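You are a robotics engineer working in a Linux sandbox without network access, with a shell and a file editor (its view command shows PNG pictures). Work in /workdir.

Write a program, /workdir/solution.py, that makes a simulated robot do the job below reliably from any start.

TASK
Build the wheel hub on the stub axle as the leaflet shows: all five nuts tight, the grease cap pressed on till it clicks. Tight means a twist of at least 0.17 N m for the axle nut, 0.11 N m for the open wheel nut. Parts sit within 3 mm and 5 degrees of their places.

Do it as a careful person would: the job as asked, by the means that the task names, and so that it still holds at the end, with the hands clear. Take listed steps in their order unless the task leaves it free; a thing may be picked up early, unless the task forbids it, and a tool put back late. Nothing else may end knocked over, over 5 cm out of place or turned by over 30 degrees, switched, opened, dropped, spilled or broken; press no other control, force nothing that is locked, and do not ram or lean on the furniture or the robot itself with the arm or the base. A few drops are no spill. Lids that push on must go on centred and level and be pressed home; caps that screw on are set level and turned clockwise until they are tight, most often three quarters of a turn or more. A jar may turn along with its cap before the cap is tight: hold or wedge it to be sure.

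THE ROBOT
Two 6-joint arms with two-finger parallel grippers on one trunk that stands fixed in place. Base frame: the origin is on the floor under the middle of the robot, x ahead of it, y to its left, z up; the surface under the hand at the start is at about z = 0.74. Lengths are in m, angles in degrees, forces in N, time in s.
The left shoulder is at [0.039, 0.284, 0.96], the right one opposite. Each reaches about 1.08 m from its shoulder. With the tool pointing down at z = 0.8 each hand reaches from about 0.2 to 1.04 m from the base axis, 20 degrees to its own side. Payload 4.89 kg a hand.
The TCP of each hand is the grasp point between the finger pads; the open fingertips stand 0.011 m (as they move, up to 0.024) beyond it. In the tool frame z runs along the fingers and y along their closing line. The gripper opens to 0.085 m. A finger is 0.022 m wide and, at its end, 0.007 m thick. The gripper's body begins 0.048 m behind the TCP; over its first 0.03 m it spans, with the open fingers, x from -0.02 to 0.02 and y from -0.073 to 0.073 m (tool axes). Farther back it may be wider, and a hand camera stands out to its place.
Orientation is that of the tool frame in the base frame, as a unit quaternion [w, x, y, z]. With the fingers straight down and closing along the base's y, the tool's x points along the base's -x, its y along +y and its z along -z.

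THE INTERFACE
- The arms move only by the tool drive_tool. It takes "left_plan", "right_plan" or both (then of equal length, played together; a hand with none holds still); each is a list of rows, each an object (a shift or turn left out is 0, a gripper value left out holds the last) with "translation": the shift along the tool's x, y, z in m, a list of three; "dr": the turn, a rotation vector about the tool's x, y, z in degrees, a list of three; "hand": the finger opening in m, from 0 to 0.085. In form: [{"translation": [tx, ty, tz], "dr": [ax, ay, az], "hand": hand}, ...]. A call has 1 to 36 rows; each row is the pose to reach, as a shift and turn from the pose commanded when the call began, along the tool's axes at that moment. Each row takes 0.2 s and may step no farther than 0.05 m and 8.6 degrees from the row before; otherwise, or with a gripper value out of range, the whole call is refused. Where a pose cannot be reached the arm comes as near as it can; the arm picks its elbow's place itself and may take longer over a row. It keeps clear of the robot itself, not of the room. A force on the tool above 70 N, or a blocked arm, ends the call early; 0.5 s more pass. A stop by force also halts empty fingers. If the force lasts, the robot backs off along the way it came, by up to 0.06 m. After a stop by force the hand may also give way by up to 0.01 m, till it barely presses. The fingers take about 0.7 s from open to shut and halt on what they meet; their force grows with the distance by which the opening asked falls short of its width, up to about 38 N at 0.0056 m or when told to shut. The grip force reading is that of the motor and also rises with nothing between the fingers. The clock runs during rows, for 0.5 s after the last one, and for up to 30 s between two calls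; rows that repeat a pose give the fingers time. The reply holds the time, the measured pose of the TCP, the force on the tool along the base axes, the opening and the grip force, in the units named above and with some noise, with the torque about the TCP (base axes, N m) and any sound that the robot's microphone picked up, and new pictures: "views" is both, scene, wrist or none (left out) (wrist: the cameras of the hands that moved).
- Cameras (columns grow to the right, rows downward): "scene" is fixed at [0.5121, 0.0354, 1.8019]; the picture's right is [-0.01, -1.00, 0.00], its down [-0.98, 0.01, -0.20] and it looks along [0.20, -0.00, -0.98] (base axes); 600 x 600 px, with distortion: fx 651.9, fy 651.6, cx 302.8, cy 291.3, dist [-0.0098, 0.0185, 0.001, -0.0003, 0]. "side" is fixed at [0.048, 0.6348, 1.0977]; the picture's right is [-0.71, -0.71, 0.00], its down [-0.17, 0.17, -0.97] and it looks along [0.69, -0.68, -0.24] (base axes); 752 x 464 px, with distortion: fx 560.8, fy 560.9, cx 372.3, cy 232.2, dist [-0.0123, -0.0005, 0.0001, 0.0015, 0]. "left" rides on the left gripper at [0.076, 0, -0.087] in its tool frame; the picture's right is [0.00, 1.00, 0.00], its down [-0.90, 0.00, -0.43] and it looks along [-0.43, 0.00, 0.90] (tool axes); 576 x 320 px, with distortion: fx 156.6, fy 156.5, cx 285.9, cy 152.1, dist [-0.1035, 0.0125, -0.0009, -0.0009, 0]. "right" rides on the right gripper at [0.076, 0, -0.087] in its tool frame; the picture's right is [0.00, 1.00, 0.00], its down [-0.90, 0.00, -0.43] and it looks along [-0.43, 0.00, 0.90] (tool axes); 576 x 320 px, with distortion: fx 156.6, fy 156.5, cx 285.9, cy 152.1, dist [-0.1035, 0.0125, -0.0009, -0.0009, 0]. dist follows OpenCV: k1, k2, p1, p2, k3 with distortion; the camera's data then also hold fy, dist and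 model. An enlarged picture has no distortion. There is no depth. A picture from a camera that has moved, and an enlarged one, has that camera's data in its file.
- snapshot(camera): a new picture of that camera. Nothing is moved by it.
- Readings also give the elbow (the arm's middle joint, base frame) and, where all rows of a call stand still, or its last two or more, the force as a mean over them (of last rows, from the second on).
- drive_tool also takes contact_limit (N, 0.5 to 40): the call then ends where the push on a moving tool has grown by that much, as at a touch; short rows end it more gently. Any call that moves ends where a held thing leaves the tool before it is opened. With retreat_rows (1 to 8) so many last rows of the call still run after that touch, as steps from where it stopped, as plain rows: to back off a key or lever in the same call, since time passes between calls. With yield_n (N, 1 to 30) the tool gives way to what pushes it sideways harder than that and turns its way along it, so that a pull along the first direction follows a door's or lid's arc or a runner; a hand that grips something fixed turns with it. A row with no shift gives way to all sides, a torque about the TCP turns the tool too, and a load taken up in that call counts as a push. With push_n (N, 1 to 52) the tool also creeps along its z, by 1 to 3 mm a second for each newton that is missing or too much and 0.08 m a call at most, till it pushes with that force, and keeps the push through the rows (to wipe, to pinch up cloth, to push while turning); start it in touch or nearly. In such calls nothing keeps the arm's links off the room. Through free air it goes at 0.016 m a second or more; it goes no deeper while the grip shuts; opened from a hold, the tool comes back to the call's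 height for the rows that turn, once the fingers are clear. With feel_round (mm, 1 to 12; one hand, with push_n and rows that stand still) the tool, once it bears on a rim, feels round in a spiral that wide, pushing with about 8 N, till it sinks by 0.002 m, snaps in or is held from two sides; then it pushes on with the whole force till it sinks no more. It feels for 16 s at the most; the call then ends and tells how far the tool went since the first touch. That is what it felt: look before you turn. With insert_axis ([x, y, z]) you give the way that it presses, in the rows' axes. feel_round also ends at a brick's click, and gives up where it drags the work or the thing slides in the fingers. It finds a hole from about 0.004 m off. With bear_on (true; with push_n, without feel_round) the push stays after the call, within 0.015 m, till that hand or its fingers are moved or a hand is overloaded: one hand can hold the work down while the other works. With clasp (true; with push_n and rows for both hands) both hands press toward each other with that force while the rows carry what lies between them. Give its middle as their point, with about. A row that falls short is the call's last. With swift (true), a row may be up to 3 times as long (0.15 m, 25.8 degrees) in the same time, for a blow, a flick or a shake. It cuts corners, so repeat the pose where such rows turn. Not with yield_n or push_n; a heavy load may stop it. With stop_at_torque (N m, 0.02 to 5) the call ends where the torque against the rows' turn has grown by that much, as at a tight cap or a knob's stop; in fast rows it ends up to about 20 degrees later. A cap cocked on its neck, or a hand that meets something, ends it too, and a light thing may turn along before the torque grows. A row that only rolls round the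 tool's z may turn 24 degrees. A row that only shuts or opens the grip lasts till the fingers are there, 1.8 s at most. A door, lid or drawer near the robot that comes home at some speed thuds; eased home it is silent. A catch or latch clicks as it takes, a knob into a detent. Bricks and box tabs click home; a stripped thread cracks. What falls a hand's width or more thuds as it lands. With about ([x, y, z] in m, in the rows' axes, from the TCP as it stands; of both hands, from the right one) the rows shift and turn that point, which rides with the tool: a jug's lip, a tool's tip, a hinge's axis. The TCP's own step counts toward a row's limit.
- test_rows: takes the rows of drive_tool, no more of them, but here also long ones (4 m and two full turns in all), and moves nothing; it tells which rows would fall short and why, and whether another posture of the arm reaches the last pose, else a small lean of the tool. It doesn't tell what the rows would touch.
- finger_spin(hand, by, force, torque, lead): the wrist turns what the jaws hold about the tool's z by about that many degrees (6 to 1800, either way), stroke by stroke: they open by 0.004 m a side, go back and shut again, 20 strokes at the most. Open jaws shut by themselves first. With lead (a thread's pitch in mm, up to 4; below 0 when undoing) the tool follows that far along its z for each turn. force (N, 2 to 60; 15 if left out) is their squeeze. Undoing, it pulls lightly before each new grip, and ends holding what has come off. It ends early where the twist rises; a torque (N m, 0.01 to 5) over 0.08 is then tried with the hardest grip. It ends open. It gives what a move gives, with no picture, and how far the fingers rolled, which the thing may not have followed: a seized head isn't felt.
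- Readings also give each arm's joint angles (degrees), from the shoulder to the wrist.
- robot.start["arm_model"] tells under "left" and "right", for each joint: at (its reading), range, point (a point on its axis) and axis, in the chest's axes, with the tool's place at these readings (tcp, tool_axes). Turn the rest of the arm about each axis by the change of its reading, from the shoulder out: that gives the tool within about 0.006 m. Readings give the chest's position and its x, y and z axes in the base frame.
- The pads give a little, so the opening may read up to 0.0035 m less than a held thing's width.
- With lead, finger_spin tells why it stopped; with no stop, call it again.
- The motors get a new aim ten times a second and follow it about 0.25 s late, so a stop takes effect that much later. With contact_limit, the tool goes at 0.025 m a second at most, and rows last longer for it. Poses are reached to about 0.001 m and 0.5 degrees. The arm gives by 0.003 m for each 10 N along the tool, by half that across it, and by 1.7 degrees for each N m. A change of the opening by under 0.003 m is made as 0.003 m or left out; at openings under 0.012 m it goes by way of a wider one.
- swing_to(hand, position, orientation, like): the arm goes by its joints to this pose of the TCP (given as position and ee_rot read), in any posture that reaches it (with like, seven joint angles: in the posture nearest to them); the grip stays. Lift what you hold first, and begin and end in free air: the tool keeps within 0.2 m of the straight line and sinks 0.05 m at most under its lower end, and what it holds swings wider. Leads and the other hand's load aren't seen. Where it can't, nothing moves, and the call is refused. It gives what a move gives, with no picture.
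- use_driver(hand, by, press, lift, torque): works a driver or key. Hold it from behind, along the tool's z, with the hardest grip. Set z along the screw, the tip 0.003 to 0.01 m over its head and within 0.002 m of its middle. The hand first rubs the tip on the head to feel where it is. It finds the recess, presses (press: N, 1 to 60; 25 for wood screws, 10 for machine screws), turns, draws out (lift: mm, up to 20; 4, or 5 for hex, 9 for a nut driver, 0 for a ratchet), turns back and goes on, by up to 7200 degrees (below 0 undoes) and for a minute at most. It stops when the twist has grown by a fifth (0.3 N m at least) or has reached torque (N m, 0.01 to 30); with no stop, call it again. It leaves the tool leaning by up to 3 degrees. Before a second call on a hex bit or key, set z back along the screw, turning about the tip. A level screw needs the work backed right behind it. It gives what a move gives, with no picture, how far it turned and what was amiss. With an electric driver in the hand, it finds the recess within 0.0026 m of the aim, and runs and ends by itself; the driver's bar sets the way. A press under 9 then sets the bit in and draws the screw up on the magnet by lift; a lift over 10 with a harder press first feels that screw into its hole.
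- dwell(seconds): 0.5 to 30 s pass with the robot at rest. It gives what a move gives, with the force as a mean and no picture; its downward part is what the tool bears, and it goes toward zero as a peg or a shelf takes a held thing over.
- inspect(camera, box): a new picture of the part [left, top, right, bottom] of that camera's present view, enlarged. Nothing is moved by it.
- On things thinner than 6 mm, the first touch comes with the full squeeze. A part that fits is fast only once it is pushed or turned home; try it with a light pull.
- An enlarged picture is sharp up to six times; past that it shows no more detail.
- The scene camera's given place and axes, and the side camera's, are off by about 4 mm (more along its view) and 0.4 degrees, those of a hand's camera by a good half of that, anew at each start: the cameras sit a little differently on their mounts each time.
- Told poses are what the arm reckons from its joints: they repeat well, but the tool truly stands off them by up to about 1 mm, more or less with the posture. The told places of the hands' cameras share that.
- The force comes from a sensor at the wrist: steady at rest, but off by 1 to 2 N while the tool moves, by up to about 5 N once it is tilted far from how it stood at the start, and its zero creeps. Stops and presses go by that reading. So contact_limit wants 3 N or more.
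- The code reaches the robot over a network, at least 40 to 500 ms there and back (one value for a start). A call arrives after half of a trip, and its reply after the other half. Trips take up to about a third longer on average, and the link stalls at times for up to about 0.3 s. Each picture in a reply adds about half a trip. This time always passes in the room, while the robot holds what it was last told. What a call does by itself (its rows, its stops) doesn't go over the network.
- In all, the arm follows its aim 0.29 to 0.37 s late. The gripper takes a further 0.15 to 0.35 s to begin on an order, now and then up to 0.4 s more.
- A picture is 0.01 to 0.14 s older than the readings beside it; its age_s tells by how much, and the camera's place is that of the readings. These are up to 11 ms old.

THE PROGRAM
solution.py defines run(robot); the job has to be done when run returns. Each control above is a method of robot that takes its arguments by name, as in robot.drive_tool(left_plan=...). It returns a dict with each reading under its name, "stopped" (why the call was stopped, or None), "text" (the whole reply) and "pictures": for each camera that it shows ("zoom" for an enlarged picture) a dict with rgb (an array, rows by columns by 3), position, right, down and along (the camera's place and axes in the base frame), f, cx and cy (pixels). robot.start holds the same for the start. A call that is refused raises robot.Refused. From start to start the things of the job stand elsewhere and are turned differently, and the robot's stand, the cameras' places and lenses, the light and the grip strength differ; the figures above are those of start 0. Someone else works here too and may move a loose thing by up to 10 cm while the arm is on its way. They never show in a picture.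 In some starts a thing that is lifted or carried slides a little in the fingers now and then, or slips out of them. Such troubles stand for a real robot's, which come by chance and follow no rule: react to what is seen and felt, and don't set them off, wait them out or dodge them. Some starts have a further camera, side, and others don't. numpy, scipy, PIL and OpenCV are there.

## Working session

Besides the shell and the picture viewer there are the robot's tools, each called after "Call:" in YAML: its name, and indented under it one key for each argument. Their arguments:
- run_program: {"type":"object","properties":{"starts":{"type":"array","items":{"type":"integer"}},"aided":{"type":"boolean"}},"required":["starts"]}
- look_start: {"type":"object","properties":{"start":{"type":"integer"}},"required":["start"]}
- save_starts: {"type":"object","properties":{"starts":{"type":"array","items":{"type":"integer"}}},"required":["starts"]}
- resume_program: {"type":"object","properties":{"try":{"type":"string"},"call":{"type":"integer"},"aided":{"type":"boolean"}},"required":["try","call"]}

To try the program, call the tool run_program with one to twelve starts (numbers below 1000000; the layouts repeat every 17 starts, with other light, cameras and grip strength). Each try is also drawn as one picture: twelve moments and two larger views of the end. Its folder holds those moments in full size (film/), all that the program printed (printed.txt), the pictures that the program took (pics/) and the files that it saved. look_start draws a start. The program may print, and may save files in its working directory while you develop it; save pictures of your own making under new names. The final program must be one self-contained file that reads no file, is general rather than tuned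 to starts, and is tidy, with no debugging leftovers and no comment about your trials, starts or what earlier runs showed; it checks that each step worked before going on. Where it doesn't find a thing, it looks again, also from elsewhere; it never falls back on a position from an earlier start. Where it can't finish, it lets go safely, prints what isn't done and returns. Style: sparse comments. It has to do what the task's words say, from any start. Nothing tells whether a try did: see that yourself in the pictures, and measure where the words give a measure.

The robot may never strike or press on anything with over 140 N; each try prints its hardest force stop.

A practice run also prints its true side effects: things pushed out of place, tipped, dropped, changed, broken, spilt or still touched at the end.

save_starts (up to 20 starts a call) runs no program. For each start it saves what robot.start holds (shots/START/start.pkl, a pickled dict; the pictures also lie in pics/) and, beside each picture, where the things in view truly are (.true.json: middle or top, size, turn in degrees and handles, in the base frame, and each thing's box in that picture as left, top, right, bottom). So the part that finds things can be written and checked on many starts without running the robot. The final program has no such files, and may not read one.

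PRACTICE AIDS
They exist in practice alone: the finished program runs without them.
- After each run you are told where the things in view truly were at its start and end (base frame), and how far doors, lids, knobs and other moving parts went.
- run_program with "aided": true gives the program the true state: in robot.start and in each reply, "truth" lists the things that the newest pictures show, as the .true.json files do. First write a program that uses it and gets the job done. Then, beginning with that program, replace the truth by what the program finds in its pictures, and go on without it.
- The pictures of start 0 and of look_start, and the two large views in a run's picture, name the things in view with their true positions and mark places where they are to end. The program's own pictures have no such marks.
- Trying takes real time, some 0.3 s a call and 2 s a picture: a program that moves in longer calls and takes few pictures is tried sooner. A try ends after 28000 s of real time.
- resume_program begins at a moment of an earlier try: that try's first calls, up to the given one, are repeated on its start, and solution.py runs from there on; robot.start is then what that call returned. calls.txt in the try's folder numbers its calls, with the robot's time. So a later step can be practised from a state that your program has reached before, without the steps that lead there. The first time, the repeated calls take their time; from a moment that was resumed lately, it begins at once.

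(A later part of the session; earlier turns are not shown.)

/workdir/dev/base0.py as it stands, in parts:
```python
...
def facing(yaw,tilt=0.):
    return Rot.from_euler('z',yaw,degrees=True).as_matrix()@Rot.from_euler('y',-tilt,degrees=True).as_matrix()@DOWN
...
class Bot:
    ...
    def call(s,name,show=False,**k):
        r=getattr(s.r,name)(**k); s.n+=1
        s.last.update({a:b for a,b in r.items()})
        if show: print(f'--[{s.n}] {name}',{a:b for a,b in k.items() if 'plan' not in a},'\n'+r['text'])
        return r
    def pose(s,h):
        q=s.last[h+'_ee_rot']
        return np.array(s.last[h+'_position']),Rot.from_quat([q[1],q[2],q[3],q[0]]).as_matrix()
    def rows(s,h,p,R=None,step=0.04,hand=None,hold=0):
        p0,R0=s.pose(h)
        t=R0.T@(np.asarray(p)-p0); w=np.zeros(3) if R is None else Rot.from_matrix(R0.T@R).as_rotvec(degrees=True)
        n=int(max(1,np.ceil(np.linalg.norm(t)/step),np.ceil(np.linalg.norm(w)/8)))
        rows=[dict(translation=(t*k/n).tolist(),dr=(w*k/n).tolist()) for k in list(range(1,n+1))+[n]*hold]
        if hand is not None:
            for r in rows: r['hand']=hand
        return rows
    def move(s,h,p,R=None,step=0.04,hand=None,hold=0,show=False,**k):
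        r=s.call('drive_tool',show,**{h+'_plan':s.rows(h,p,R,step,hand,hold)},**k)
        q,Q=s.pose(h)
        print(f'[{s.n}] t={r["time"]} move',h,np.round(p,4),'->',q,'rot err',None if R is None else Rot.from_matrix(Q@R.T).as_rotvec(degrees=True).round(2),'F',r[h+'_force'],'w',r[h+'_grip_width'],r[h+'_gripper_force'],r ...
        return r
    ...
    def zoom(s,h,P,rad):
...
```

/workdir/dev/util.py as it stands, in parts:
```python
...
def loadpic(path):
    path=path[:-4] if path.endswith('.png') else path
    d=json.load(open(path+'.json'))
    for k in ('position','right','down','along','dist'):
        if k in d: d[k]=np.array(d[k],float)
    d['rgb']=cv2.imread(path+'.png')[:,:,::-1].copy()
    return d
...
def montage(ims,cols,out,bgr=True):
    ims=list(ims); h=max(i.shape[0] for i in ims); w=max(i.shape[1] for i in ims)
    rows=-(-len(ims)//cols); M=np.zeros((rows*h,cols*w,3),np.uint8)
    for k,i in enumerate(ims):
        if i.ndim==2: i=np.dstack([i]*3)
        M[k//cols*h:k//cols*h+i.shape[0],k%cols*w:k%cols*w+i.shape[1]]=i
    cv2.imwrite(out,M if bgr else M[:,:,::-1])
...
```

View /tmp/a.png

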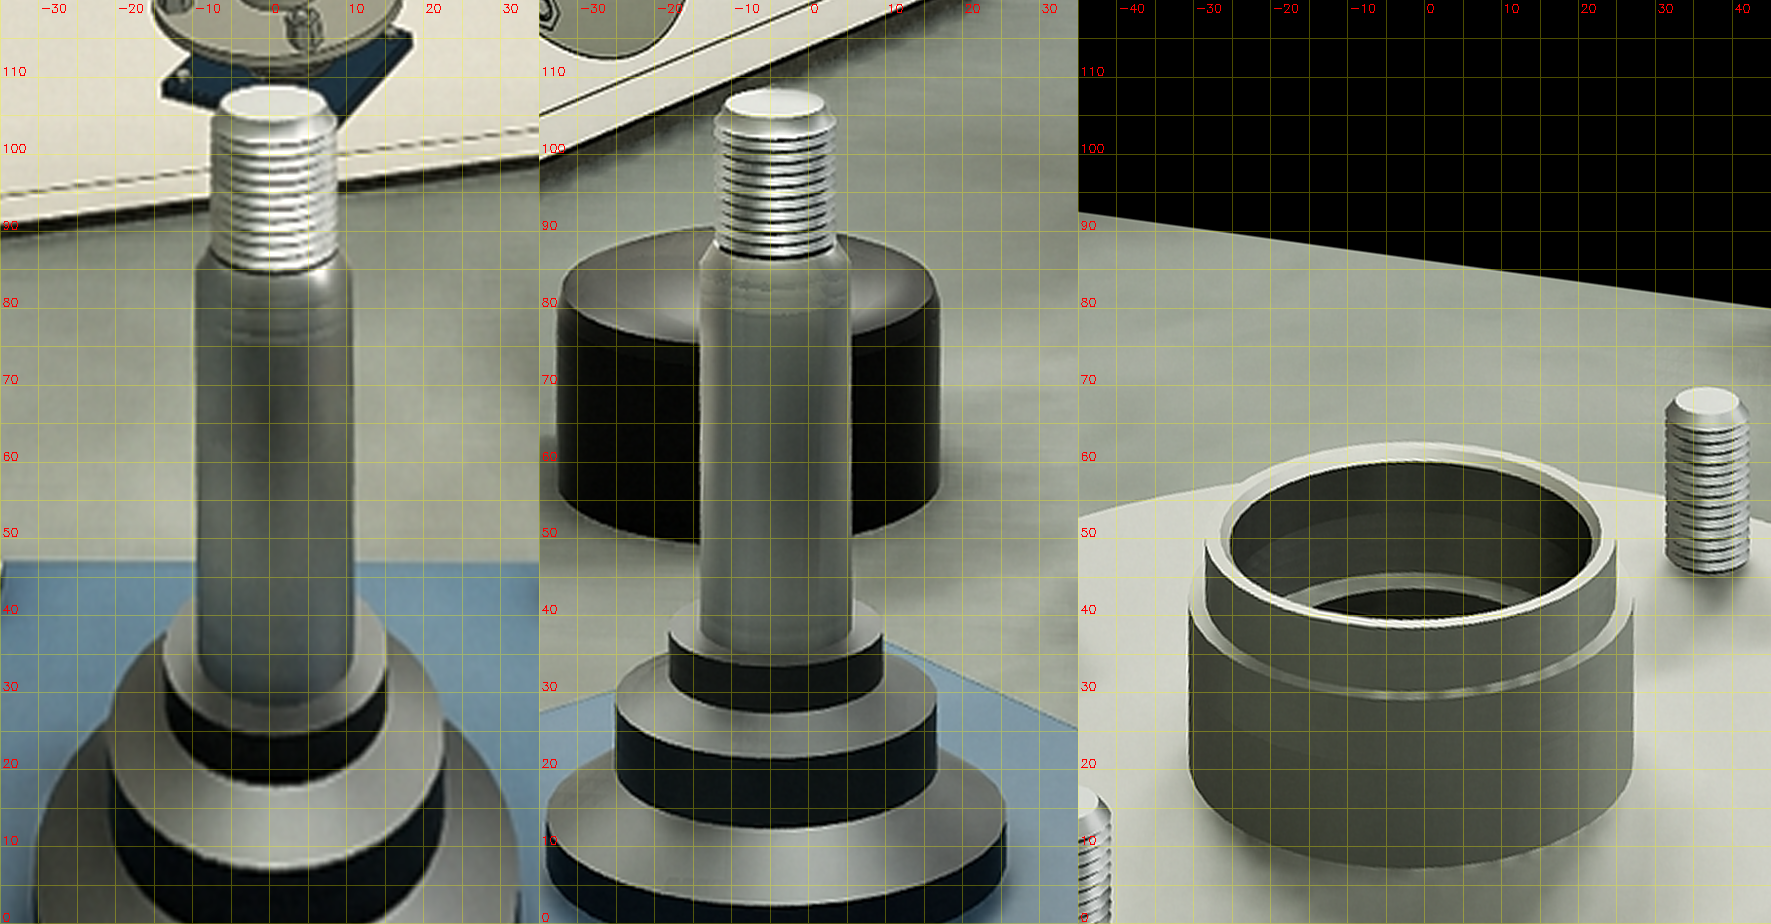

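```bash
cd /workdir; cat dev/base0.py > solution.py; cat >> solution.py <<'E'
def run(robot):
    b=Bot(robot)
    ax=np.array([0.719,0.097,0.74])
    b.move('right',[0.45,-0.5,1.05],facing(0))
    h='left'
    b.move(h,[ax[0],ax[1],0.95],facing(0))
    for z,yaw in [(0.9,0),(0.9,-100),(0.9,-160),(0.9,-50),(0.9,50),(0.9,100),(0.96,100),(0.96,0),(0.96,-100)]:
        b.move(h,[ax[0],ax[1],z],facing(yaw),hold=2)
        b.zoom(h,ax+[0,0,0.04],0.085)
        b.zoom(h,ax+[0,0,0.1],0.02)
    hub=np.array([.659,.341,.74])
    b.move(h,[hub[0],hub[1],0.95],facing(0))
    for z,yaw in [(0.86,0),(0.86,-90),(0.86,90)]:
        b.move(h,[hub[0],hub[1],z],facing(yaw),hold=2)
        b.zoom(h,hub+[0,0,0.02],0.11)
        b.zoom(h,hub+[0,0,0.04],0.04)
    b.move(h,[0.55,0.15,0.86],facing(0))
    b.zoom('side',hub+[0,0,0.02],0.07)
    for w in (0.085,0.06,0.047,0.028,0.019,0.0):
        b.move(h,[0.55,0.15,0.775],facing(0),hand=w,hold=4)
        p,R=b.pose(h)
        b.zoom(h,p+R@[0,0,0.005],0.035)
        if w in (0.085,0.047,0.019): b.zoom('side',p+[0,0,0.05],0.09)
        b.move(h,[0.55,0.15,0.745],facing(0),step=0.001,contact_limit=4,show=w==0.085)
        r=b.call('dwell',seconds=0.5,show=w==0.085); print('touch',w,r['left_position'],r['left_force'],r['left_grip_width'])
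    b.move(h,[0.55,0.15,0.85],facing(0))
    print(b.call('test_rows',left_plan=b.rows(h,[1.0,0.1,0.8],facing(0),step=0.1))['text'])
E
```

```text
(no output)
```

Call:
run_program:
  starts: [0]

```text
start 0: the program ran to its end; ended at 97 s after 70 calls; force stops 0; side effects: none; picture: runs/004_start0/film.png
truly, at the start (base frame, m): sealed bearing middle [0.645, -0.131, 0.747], turned -77.0 degrees; sealed bearing middle [0.553, -0.16, 0.747], turned 85.0 degrees; spacer tube middle [0.641, -0.058, 0.751], turned 158.0 degrees; wheel hub middle [0.659, 0.341, 0.766], turned -17.0 degrees; thrust washer middle [0.675, -0.215, 0.759], turned -114.0 degrees; axle nut middle [0.764, -0.02, 0.747], turned -126.0 degrees; grease cap middle [0.857, -0.003, 0.756], turned 91.0 degrees; open wheel nut middle [0.732, -0.076, 0.749], turned 72.0 degrees; open wheel nut middle [0.793, 0.194, 0.749], turned -164.0 degrees; open wheel nut middle [0.651, 0.006, 0.749], turned -173.0 degrees; open wheel nut middle [0.774, -0.18, 0.749], turned 67.0 degrees; washer peg middle [0.675, -0.215, 0.751], turned -114.0 degrees
truly, at the end (base frame, m): sealed bearing middle [0.645, -0.131, 0.747], turned -77.0 degrees; sealed bearing middle [0.553, -0.16, 0.747], turned 85.0 degrees; spacer tube middle [0.641, -0.058, 0.751], turned 158.0 degrees; wheel hub middle [0.659, 0.341, 0.766], turned -17.0 degrees; thrust washer middle [0.675, -0.215, 0.759], turned -114.0 degrees; axle nut middle [0.764, -0.02, 0.747], turned -126.0 degrees; grease cap middle [0.857, -0.003, 0.756], turned 91.0 degrees; open wheel nut middle [0.732, -0.076, 0.749], turned 72.0 degrees; open wheel nut middle [0.793, 0.194, 0.749], turned -164.0 degrees; open wheel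 nut middle [0.651, 0.006, 0.749], turned -173.0 degrees; open wheel nut middle [0.774, -0.18, 0.749], turned 67.0 degrees; washer peg middle [0.675, -0.215, 0.751], turned -114.0 degrees
oom side [255. 236. 474. 371.] 3.39 times; it has an f, cx and cy of its own
[54] t=75.2 move left [0.55  0.15  0.745] -> [0.5495 0.1493 0.7613] rot err [ 0.    0.   -0.46] F [-0.1, -0.3, 0.7] w 0.0472 0.2 stopped in row 17 (left hand): the force on the tool changed by as much as was asked; the commanded pose now lies on the row's line, as far along as the tool got
touch 0.047 [0.5495, 0.1493, 0.7614] [0.2, -0.4, 0.4] 0.0472
[56] t=78.1 move left [0.55  0.15  0.775] -> [0.55   0.151  0.7752] rot err [-0.46  0.    0.11] F [0.3, -0.5, -0.6] w 0.0284 0.2 None
[57] zoom left [203. 145. 369. 237.] 3.25 times; it has an f, cx and cy of its own
[58] t=81.6 move left [0.55  0.15  0.745] -> [0.5501 0.1508 0.7637] rot err [0.   0.   0.11] F [0.4, -0.9, 0.8] w 0.0284 0.1 stopped in row 14 (left hand): the force on the tool changed by as much as was asked; the commanded pose now lies on the row's line, as far along as the tool got
touch 0.028 [0.5501, 0.1508, 0.7637] [0.3, -0.7, 0.8] 0.0284
[60] t=84.5 move left [0.55  0.15  0.775] -> [0.5501 0.1496 0.7749] rot err [0.11 0.   0.11] F [0.1, 0.1, -1.1] w 0.0192 0.1 None
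[61] zoom left [203. 145. 369. 237.] 3.25 times; it has an f, cx and cy of its own
[62] zoom side [255. 235. 473. 370.] 3.39 times; it has an f, cx and cy of its own
[63] t=88.0 move left [0.55  0.15  0.745] -> [0.5502 0.1498 0.7642] rot err [0.   0.   0.11] F [-0.7, -1.2, 1.3] w 0.0192 0.0 stopped in row 14 (left hand): the force on the tool changed by as much as was asked; the commanded pose now lies on the row's line, as far along as the tool got
touch 0.019 [0.5502, 0.1497, 0.7642] [-1.0, -1.2, 0.6] 0.0192
[65] t=90.9 move left [0.55  0.15  0.775] -> [0.55   0.1497 0.7747] rot err [-0.46  0.    0.11] F [0.6, -0.8, -0.3] w 0.0 28.0 None
[66] zoom left [203. 145. 369. 237.] 3.25 times; it has an f, cx and cy of its own
[67] t=94.3 move left [0.55  0.15  0.745] -> [0.5501 0.1501 0.7642] rot err [-0.46  0.    0.11] F [-0.6, -0.6, 0.7] w 0.0 28.5 stopped in row 13 (left hand): the force on the tool changed by as much as was asked; the commanded pose now lies on the row's line, as far along as the tool got
touch 0.0 [0.5502, 0.1502, 0.7642] [-0.5, -0.6, 0.7] 0.0
[69] t=96.7 move left [0.55 0.15 0.85] -> [0.5491 0.1495 0.8497] rot err [ 0.   -0.11 -0.46] F [-0.1, -0.5, -0.9] w 0.0 27.9 None
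left hand would fall short: row 5 (row 5: joint 3 at its end (1 is at the shoulder); short by 0.073 m and 0.0 degrees; no clear posture reaches the last pose from here)
```

```bash
cd /workdir; grep -v zoom runs/004_start0/printed.txt | cut -c1-200 | sed -n 15,75p | grep -v '^right\|^chest'; ls runs/004_start0/pics/*.png | xargs -n1 basename | tr '\n' ' '
```

```text
[37] t=46.8 move left [0.659 0.341 0.86 ] -> [0.6588 0.3409 0.8603] rot err [-9.000e-02  2.800e-01  9.998e+01] F [0.1, -0.8, -0.1] w 0.0853 0.1 None
[40] t=52.2 move left [0.55 0.15 0.86] -> [0.5499 0.1493 0.8596] rot err [ 0.23 -0.23  0.23] F [1.0, 0.0, 1.3] w 0.0853 0.0 None
[42] t=54.5 move left [0.55  0.15  0.775] -> [0.5506 0.1503 0.775 ] rot err [-0.23  0.11 -0.34] F [0.3, -0.5, 0.3] w 0.0853 0.0 None
--[45] drive_tool {'contact_limit': 4} 
time: 60.7
left_position: [0.5494, 0.1499, 0.751]
left_ee_rot: [-0.001, -0.001, 1.0, -0.002]
left_force: [0.0, -0.8, 0.9]
left_wrist_torque: [0.08, -0.01, 0.0]
left_grip_width: 0.0853
left_gripper_force: 0.2
left_joint angles: [14.9, 32.1, 0.0, 114.4, 146.5, 89.8, 15.0]
left_elbow: [0.277, 0.3548, 1.3199]
left joints allow a turn about the tool's z of: [190.0, -160.0]
stopped in row 27 (left hand): the force on the tool changed by as much as was asked; the commanded pose now lies on the row's line, as far along as the tool got
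[45] t=60.7 move left [0.55  0.15  0.745] -> [0.5494 0.1499 0.751 ] rot err [-0.23  0.11  0.11] F [0.0, -0.8, 0.9] w 0.0853 0.2 stopped in row 27 (left hand): the force on the tool changed by as much 
--[46] dwell {'seconds': 0.5} 
time: 61.8
left_position: [0.5494, 0.15, 0.751]
left_ee_rot: [-0.001, -0.001, 1.0, -0.002]
left_force: [0.2, -0.7, 0.6]
left_mean force: [0.1, -0.76, 0.59]
left_wrist_torque: [0.09, 0.03, 0.01]
left_grip_width: 0.0853
left_gripper_force: 0.0
left_joint angles: [14.9, 32.1, 0.0, 114.4, 146.5, 89.8, 15.0]
left_elbow: [0.277, 0.3548, 1.3199]
touch 0.085 [0.5494, 0.15, 0.751] [0.2, -0.7, 0.6] 0.0853
[47] t=63.5 move left [0.55  0.15  0.775] -> [0.5505 0.15   0.7749] rot err [0.34 0.11 0.11] F [-0.5, -1.3, -0.4] w 0.0604 0.1 None
[49] t=68.1 move left [0.55  0.15  0.745] -> [0.5505 0.1496 0.7589] rot err [0.   0.   0.11] F [-0.2, -0.6, 1.1] w 0.0604 0.1 stopped in row 20 (left hand): the force on the tool changed by as much as
touch 0.06 [0.5505, 0.1496, 0.7589] [-0.2, -1.0, 0.7] 0.0604
[51] t=71.0 move left [0.55  0.15  0.775] -> [0.5492 0.15   0.7746] rot err [0.11 0.   0.11] F [-0.3, -0.9, -0.3] w 0.0472 0.0 None
[54] t=75.2 move left [0.55  0.15  0.745] -> [0.5495 0.1493 0.7613] rot err [ 0.    0.   -0.46] F [-0.1, -0.3, 0.7] w 0.0472 0.2 stopped in row 17 (left hand): the force on the tool changed by as much
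touch 0.047 [0.5495, 0.1493, 0.7614] [0.2, -0.4, 0.4] 0.0472
[56] t=78.1 move left [0.55  0.15  0.775] -> [0.55   0.151  0.7752] rot err [-0.46  0.    0.11] F [0.3, -0.5, -0.6] w 0.0284 0.2 None
[58] t=81.6 move left [0.55  0.15  0.745] -> [0.5501 0.1508 0.7637] rot err [0.   0.   0.11] F [0.4, -0.9, 0.8] w 0.0284 0.1 stopped in row 14 (left hand): the force on the tool changed by as much as 
touch 0.028 [0.5501, 0.1508, 0.7637] [0.3, -0.7, 0.8] 0.0284
[60] t=84.5 move left [0.55  0.15  0.775] -> [0.5501 0.1496 0.7749] rot err [0.11 0.   0.11] F [0.1, 0.1, -1.1] w 0.0192 0.1 None
[63] t=88.0 move left [0.55  0.15  0.745] -> [0.5502 0.1498 0.7642] rot err [0.   0.   0.11] F [-0.7, -1.2, 1.3] w 0.0192 0.0 stopped in row 14 (left hand): the force on the tool changed by as much as
touch 0.019 [0.5502, 0.1497, 0.7642] [-1.0, -1.2, 0.6] 0.0192
000_left.png 000_right.png 000_scene.png 000_side.png 005_zoom.png 006_zoom.png 008_zoom.png 009_zoom.png 012_zoom.png 013_zoom.png 015_zoom.png 016_zoom.png 019_zoom.png 020_zoom.png 022_zoom.png 023_zoom.png 025_zoom.png 026_zoom.png 029_zoom.png 030_zoom.png 032_zoom.png 033_zoom.png 037_zoom.png 038_zoom.png 041_zoom.png 042_zoom.png 044_zoom.png 045_zoom.png 048_zoom.png 050_zoom.png 051_zoom.png 056_zoom.png 061_zoom.png 062_zoom.png 067_zoom.png 072_zoom.png 073_zoom.png 078_zoom.png 
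```

```bash
cd /workdir; python3 - <<'E'
import sys; sys.path.insert(0,'dev')
from util import *
R='runs/004_start0/pics/'
a=[cv2.imread(R+f'{i:03d}_zoom.png') for i in (5,6,12,13,37,38,50,61,72)]
montage(a,3,'/tmp/a.png')
a=[cv2.imread(R+f'{i:03d}_zoom.png') for i in (48,51,62,73)]
montage(a,2,'/tmp/b.png')
E
```

```text
(no output)
```

View /tmp/a.png

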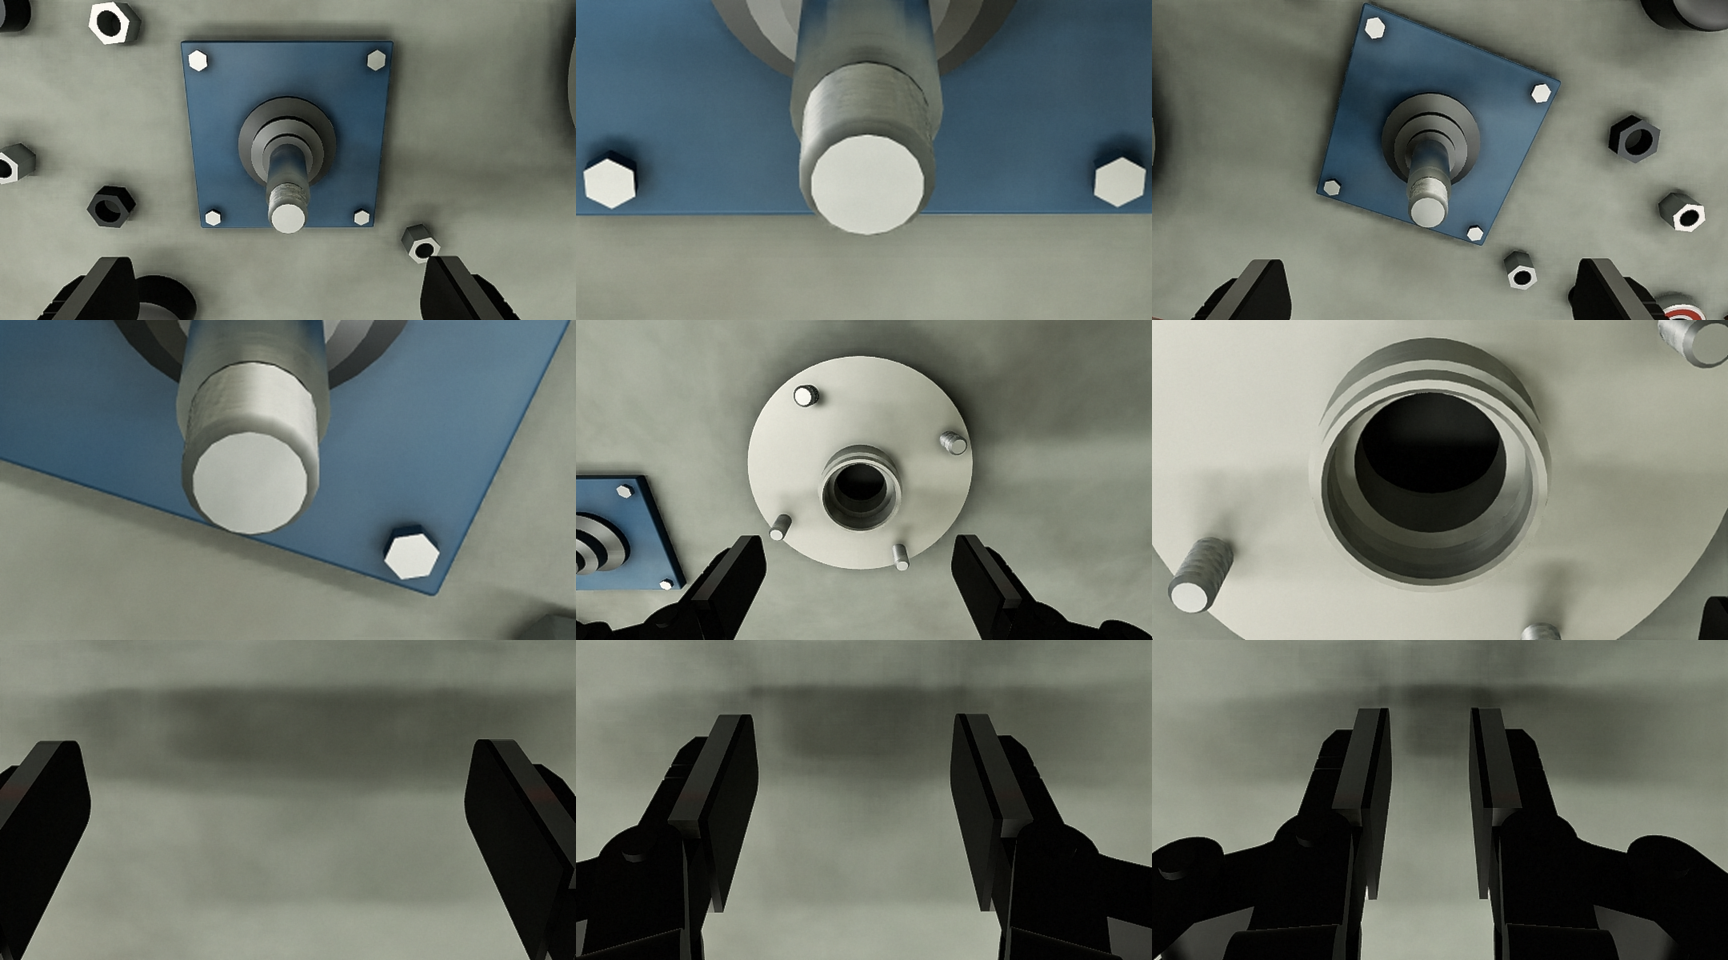

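View /tmp/b.png

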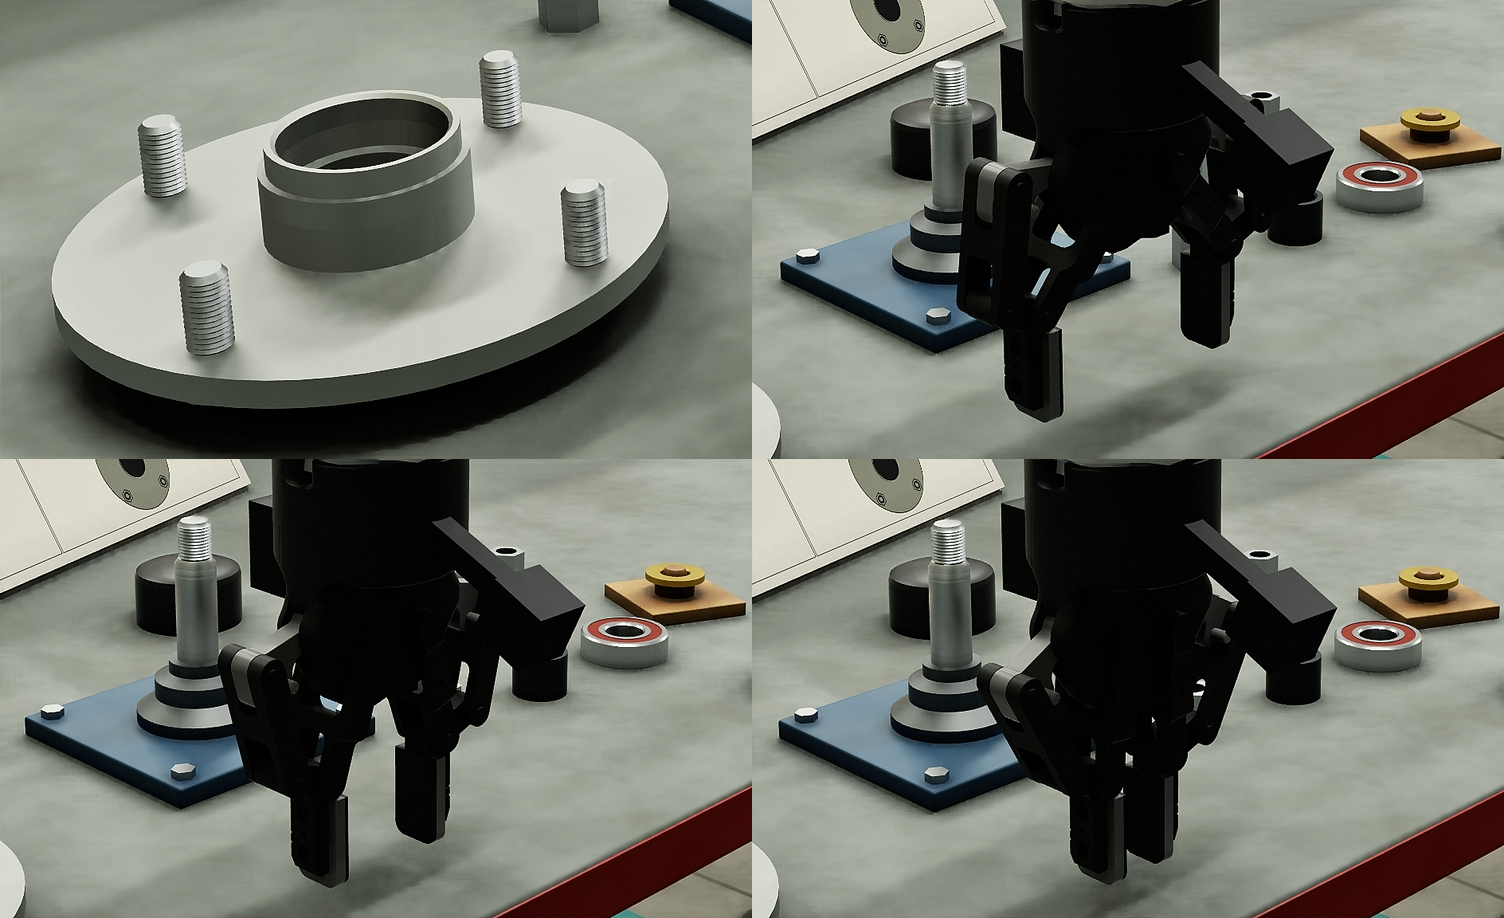

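```bash
cd /workdir; cat > dev/vis0.py <<'E'
import numpy as np, cv2
from scipy.spatial.transform import Rotation as Rot
from scipy.optimize import least_squares
MM=1e-3
def rv(w): return Rot.from_rotvec(w).as_matrix()
def rz(a): return rv([0,0,np.radians(a)])
def ring(r,z,at=(0,0),n=None):
    n=n or int(np.clip(4*r,20,120)); a=np.arange(n)*2*np.pi/n; c,s=np.cos(a),np.sin(a)
    return np.c_[(at[0]+r*c)*MM,(at[1]+r*s)*MM,np.full(n,z*MM),-s,c,0*a]
def polygon(sides,flat,z,at=(0,0),n=6,turn=0):
    a=np.repeat(np.arange(sides)*2*np.pi/sides+np.radians(turn),n); c,s=np.cos(a),np.sin(a)
    t=np.tile(np.linspace(-.8,.8,n),sides)*flat*np.tan(np.pi/sides)
    return np.c_[(at[0]+flat*c-t*s)*MM,(at[1]+flat*s+t*c)*MM,np.full(len(a),z*MM),-s,c,0*a]
class View:
    def __init__(s,pic,fix=np.zeros(6)):
        s.pic=pic
        u,_,vt=np.linalg.svd(np.array([pic['right'],pic['down'],pic['along']]).T); M=u@vt
        s.C=pic['position']+M@fix[:3]; s.M=M@rv(fix[3:])
        s.f=pic['f']; s.c=np.array([pic['cx'],pic['cy']])
        s.img=cv2.GaussianBlur(pic['rgb'].astype(np.float32),(0,0),0.8)
    def px(s,P):
        q=(P-s.C)@s.M
        return q[...,:2]/q[...,2:]*s.f+s.c
    def ray(s,uv):
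        return np.concatenate([(uv-s.c)/s.f,np.ones(uv.shape[:-1]+(1,))],-1)@s.M.T
    def sample(s,uv):
        uv=uv.astype(np.float32)
        return cv2.remap(s.img,uv[...,0],uv[...,1],cv2.INTER_LINEAR,borderMode=cv2.BORDER_REPLICATE)
    def edges(s,P,T,reach):
        uv=s.px(P); t=s.px(P+1e-4*T)-uv; t/=np.linalg.norm(t,axis=1,keepdims=True); n=np.c_[t[:,1],-t[:,0]]
        k=np.arange(-reach-2,reach+3)
        prof=sum(s.sample(uv[:,None]+k[:,None]*n[:,None]+d*t[:,None]) for d in (-1.5,0,1.5))/3
        g=np.linalg.norm(prof[:,2:]-prof[:,:-2],axis=2); k=k[1:-1]
        peak=(g[:,1:-1]>=g[:,2:])&(g[:,1:-1]>g[:,:-2])
        j=np.argmax(peak*np.sqrt(g[:,1:-1])*np.exp(-.5*(k[1:-1]/(.7*reach))**2),1)+1; i=np.arange(len(P))
        a,b,c=g[i,j-1],g[i,j],g[i,j+1]
        off=k[j]+np.clip(.5*(a-c)/np.minimum(a-2*b+c,-1e-6),-.5,.5)
        H,W=s.img.shape[:2]
        ok=peak[i,j-1]&(b>8)&(uv[:,0]>3)&(uv[:,1]>3)&(uv[:,0]<W-4)&(uv[:,1]<H-4)
        hit=uv+off[:,None]*n
        N=np.cross(s.ray(hit),s.ray(hit+t)); N/=np.linalg.norm(N,axis=1,keepdims=True)
        return N,ok,off
def hidden(P,C,solids):
    d=C-P; d/=np.linalg.norm(d,axis=1,keepdims=True)
    Q=(P[:,None]+np.geomspace(4e-4,.14,70)[:,None]*d[:,None])/MM
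    out=np.zeros(len(P),bool)
    for x,y,r0,r1,z0,z1 in solids:
        r=np.hypot(Q[...,0]-x,Q[...,1]-y)
        out|=((r>r0)&(r<r1)&(Q[...,2]>z0)&(Q[...,2]<z1)).any(1)
    return out
def fit(views,E,solids,p,R,sig,reaches=(12,8,5,3,3)):
    p0,R0=p.copy(),R.copy(); sig=np.array(sig,float)
    vis=[~hidden(E[:,:3],(v.C-p)@R,solids) for v in views]
    for reach in reaches:
        obs=[]
        for v,m in zip(views,vis):
            N,ok,off=v.edges(E[m,:3]@R.T+p,E[m,3:]@R.T,reach)
            obs.append((E[m][ok,:3],N[ok],np.tile(v.C,(ok.sum(),1)),np.full(ok.sum(),np.linalg.norm(p-v.C)/v.f)))
        X,N,C,s=map(np.concatenate,zip(*obs))
        for _ in range(4):
            Q=X@R.T; e=((Q+p-C)*N).sum(1)/s; J=np.c_[N,np.cross(Q,N)]/s[:,None]
            w=1/(1+(e/(.25*reach))**2)
            x=np.r_[p-p0,Rot.from_matrix(R@R0.T).as_rotvec()]
            d=-np.linalg.solve(J.T@(J*w[:,None])+np.diag(4/sig**2),J.T@(w*e)+4*x/sig**2)
            p=p+d[:3]; R=rv(d[3:])@R
    return p,R,(np.abs(e)<1).sum()/sum(m.sum() for m in vis),obs
def draw(v,E,solids,p,R,k=2):
    im=cv2.resize(v.pic['rgb'][:,:,::-1],None,fx=k,fy=k,interpolation=cv2.INTER_CUBIC)
    m=~hidden(E[:,:3],(v.C-p)@R,solids)
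    for u in v.px(E[m,:3]@R.T+p): cv2.circle(im,(int((u[0]+.5)*k),int((u[1]+.5)*k)),1,(0,255,0),-1)
    return im
E
cat > dev/cal.py <<'E'
import sys; sys.path.insert(0,'dev')
from util import *
from vis0 import *
np.set_printoptions(suppress=True,precision=3,linewidth=150)
R_='runs/004_start0/pics/'
def axle(d):
    bolts=[polygon(6,d[0],d[1],(a*d[2],b*d[2]),n=4,turn=30) for a in(-1,1) for b in (-1,1)]
    return np.vstack(bolts+[ring(d[3],d[4],n=32),ring(d[5],d[6],n=80),ring(d[7],d[8],n=60),ring(d[9],d[10],n=40),polygon(4,d[11],d[12],n=20)])
d=np.array([4.2,12,51,6.4,107,30,13,21,28,14,38,60,8.])
solids=[(0,0,0,29.5,0,12.5),(0,0,0,20.5,0,27.5),(0,0,0,13.5,0,37.5),(0,0,0,10.5,0,87),(0,0,0,8.3,0,104)]
pairs=[(5,6),(8,9),(12,13),(15,16),(19,20),(22,23),(25,26),(29,30),(32,33)]
pics=[[loadpic(R_+f'{i:03d}_zoom') for i in pr] for pr in pairs]
poses=[(np.array([.719,.097,.74]),np.eye(3)) for _ in pairs]
for it in range(4):
    E=axle(d); allobs=[]
    for k,pp in enumerate(pics):
        vs=[View(q) for q in pp]
        p,R=poses[k]
        if it==0: p,R,q,obs=fit(vs[:1],E,solids,p,R,[.005]*3+[.01]*3,(10,8,5,3,3))
        p,R,q,obs=fit(vs,E,solids,p,R,[.005]*3+[.01]*3,(8,5,3,3)); poses[k]=(p,R)
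        if it in(0,3): print(p*1000,Rot.from_matrix(R).as_rotvec(degrees=True),round(q,2))
        for v,(X,N,C,s) in zip(vs,obs):
            idx=np.array([np.argmin(np.abs(E[:,:3]-x).sum(1)) for x in X])
            allobs.append((v,idx,N@v.M,s))
    def res(x):
        E=axle(x[10:]); P=E[:,:3]@rz(x[3]).T+x[:3]*MM+[.719,.097,.74]; out=[]
        for v,idx,Nc,s in allobs:
            C=v.C+v.M@x[4:7]*MM; M=v.M@rv(np.radians(x[7:10]))
            out.append((((P[idx]-C)@M)*Nc).sum(1)/s)
        return np.concatenate(out+[[x[2]*100],(x[22:23]-8)*10])
    r=least_squares(res,np.r_[np.zeros(10),d],loss='soft_l1',f_scale=.4)
    d=r.x[10:]; print('axle',r.x[:4],'fix',r.x[4:10],'\ndims',d,'med',np.median(np.abs(r.fun)))
montage([draw(View(q),E,solids,*poses[k],1) for k in(0,2,7) for q in pics[k]],2,'/tmp/a.png')
E
python3 dev/cal.py
```

```text
[716.095  97.188 746.481] [-0.356 -0.213  0.105] 0.5
[718.39 105.12 746.45] [-0.167  0.145  0.035] 0.48
[716.274  96.084 732.636] [ 0.084  0.082 -0.056] 0.19
[715.71  101.683 746.103] [-0.275 -0.074  0.074] 0.51
[719.942  95.286 746.294] [-0.115 -0.322  0.073] 0.5
[723.757  96.453 746.829] [ 0.213 -0.26   0.184] 0.48
[724.333  96.653 746.678] [ 0.179 -0.328  0.203] 0.46
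[716.634  96.993 745.89 ] [-0.437 -0.258  0.038] 0.51
[718.008 104.707 746.19 ] [-0.21   0.161  0.   ] 0.48
axle [ 1.499  3.21   0.    -2.867] fix [ 5.31   2.451  9.57   0.331 -1.029  2.747] 
dims [  4.863  11.669  50.155   6.441 106.842  29.932  14.065  20.996  29.06   14.009  38.332  59.464   8.007] med 0.26242433977381974
axle [ 1.529  3.215  0.    -3.302] fix [ 5.882  2.518  9.626  0.335 -1.23   3.136] 
dims [  4.847  11.743  50.147   6.441 106.867  29.935  14.188  20.998  29.147  14.015  38.362  59.455   8.008] med 0.2530816659018657
axle [ 1.535  3.215  0.    -3.347] fix [ 5.94   2.515  9.538  0.33  -1.249  3.178] 
dims [  4.845  11.709  50.168   6.442 106.879  29.943  14.185  21.004  29.157  14.021  38.33   59.481   8.008] med 0.25212104976146016
[715.611  97.432 748.051] [-0.245 -0.382  0.079] 0.67
[718.513 105.51  747.907] [-0.319  0.173  0.04 ] 0.62
[712.744  96.844 727.033] [ 1.112  0.115 -0.544] 0.21
[715.319 102.105 747.776] [-0.399 -0.136  0.068] 0.64
[719.521  94.973 747.87 ] [ 0.045 -0.426  0.064] 0.65
[723.722  95.997 748.114] [ 0.327 -0.195  0.024] 0.63
[724.251  96.271 748.143] [ 0.274 -0.247 -0.017] 0.63
[716.151  97.333 747.782] [-0.239 -0.384  0.05 ] 0.64
[718.13  105.106 747.855] [-0.308  0.175  0.06 ] 0.63
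axle [ 1.531  3.216  0.    -3.246] fix [ 5.811  2.496  9.515  0.327 -1.204  3.086] 
dims [  4.844  11.719  50.169   6.445 106.88   29.943  14.2    21.004  29.171  14.024  38.346  59.495   8.008] med 0.2544383459437986
```

View /tmp/a.png

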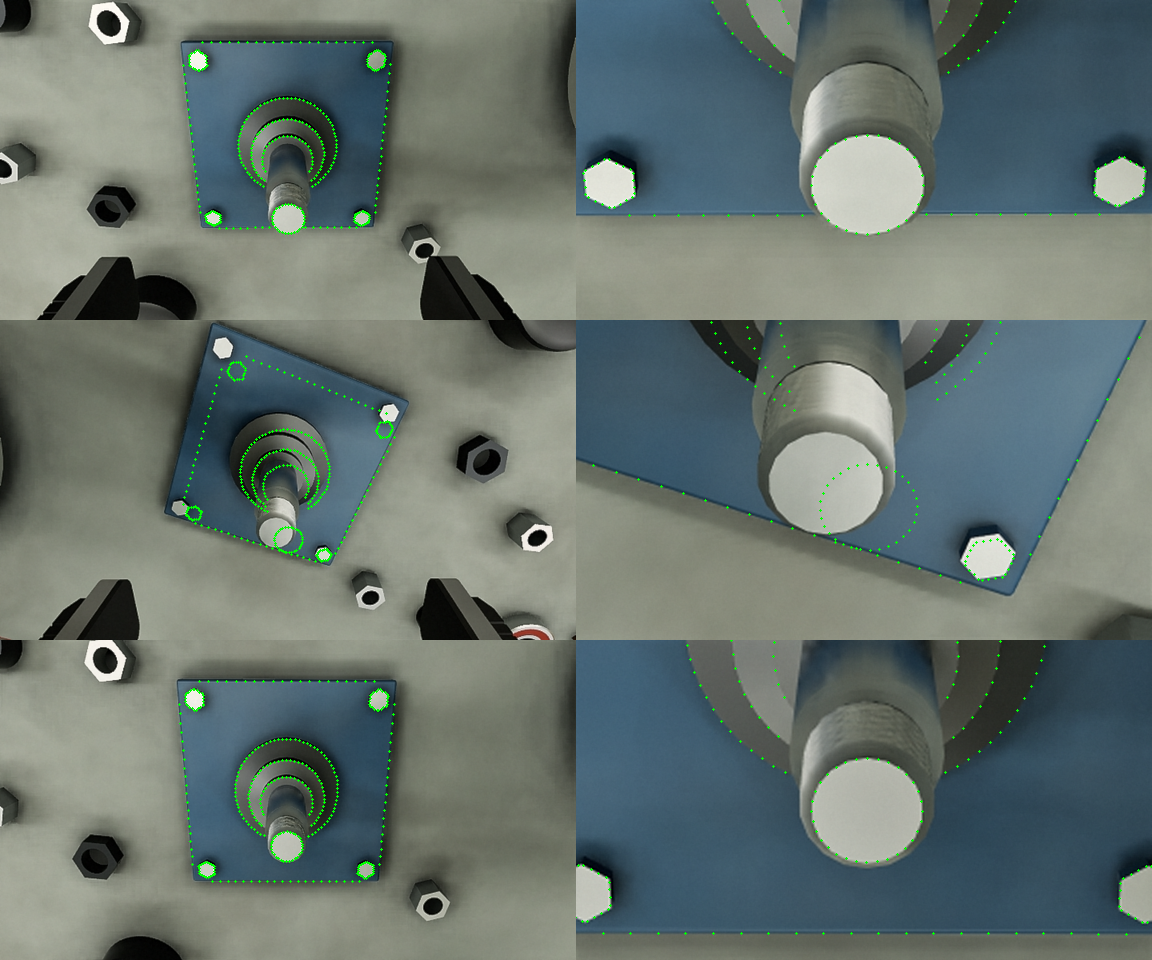

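```bash
cd /workdir; python3 - <<'E'
s=open('dev/cal.py').read()
s=s.replace("d=np.array([4.2,12,51,6.4,107,30,13,21,28,14,38,60,8.])","d=np.array([4.85,13.7,50.1,6.44,108.9,30,16.1,21,31.1,14,40.3,59.5,10.]);fix=np.array([.0006,.0025,.005,0,0,0])")
s=s.replace("np.array([.719,.097,.74]),np.eye(3)) for","np.array([.720,.100,.74]),np.eye(3)) for").replace("vs=[View(q) for q in pp]","vs=[View(q,fix) for q in pp]")
s=s.replace("(x[22:23]-8)*10]","(x[22:23]-10)*10,[x[3]*10]]").replace("d=r.x[10:];","d=r.x[10:]; fix=fix+np.r_[r.x[4:7]*MM,np.radians(r.x[7:10])]; print('FIX',fix[:3]*1000,np.degrees(fix[3:]));")
s=s.replace("fix=np.array([.0006,.0025,.005,0,0,0])","fix=np.array([.003,.0025,.007,0,0,0])").replace("View(q),E","View(q,fix),E")
s=s.replace("solids=[(0,0,0,29.5,0,12.5),(0,0,0,20.5,0,27.5),(0,0,0,13.5,0,37.5),(0,0,0,10.5,0,87),(0,0,0,8.3,0,104)]","solids=[(0,0,0,29.5,0,15.5),(0,0,0,20.5,0,30.5),(0,0,0,13.5,0,39.5),(0,0,0,10.5,0,89),(0,0,0,8.3,0,106)]")
s+='''
np.save('/tmp/fix0.npy',fix)
ims=[]
for i,w in((50,85.3),(61,47.2),(72,19.2)):
    pic=loadpic(R_+f'{i:03d}_zoom'); v=View(pic,fix)
    print(i,pic['position'],pic['right'],pic['along'])
    ims.append(cv2.resize(pic['rgb'][:,:,::-1],None,fx=2,fy=2,interpolation=cv2.INTER_CUBIC))
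ims=[(255*(im/255.)**.55).astype(np.uint8) for im in ims[:2]]
montage(ims,1,'/tmp/b.png')
'''
open('dev/cal.py','w').write(s)
E
python3 dev/cal.py | tail -16
```

```text
dims [  4.853  13.678  50.201   6.449 108.843  29.984  16.056  21.029  31.05   14.027  40.236  59.519  10.007] med 0.2289436771127085
[720.389 100.211 740.085] [-0.017 -0.04  -0.04 ] 0.67
[720.44  100.331 739.954] [-0.021 -0.109 -0.076] 0.62
[720.547 100.247 739.942] [-0.058 -0.11  -0.065] 0.63
[720.547 100.234 739.821] [ 0.01  -0.094 -0.049] 0.64
[720.481 100.412 739.852] [-0.07  -0.031 -0.054] 0.65
[720.161 100.205 740.111] [-0.046 -0.029 -0.091] 0.62
[720.516 100.097 740.09 ] [-0.098 -0.078 -0.136] 0.63
[720.569 100.377 739.762] [-0.012 -0.045 -0.069] 0.64
[720.314 100.203 739.849] [-0.019 -0.108 -0.059] 0.63
FIX [1.986 3.133 7.526] [0.324 0.155 0.205]
axle [ 1.392  3.3    0.    -0.053] fix [ 0.     0.    -0.001  0.    -0.     0.   ] 
dims [  4.853  13.677  50.201   6.449 108.843  29.984  16.057  21.029  31.05   14.027  40.237  59.52   10.007] med 0.2292061781391876
50 [0.475 0.152 0.862] [ 0.008  1.    -0.004] [ 0.43  -0.007 -0.903]
61 [0.474 0.15  0.862] [-0.001  1.     0.001] [ 0.431  0.001 -0.902]
72 [0.474 0.15  0.862] [-0.001  1.     0.001] [ 0.431  0.001 -0.902]
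```

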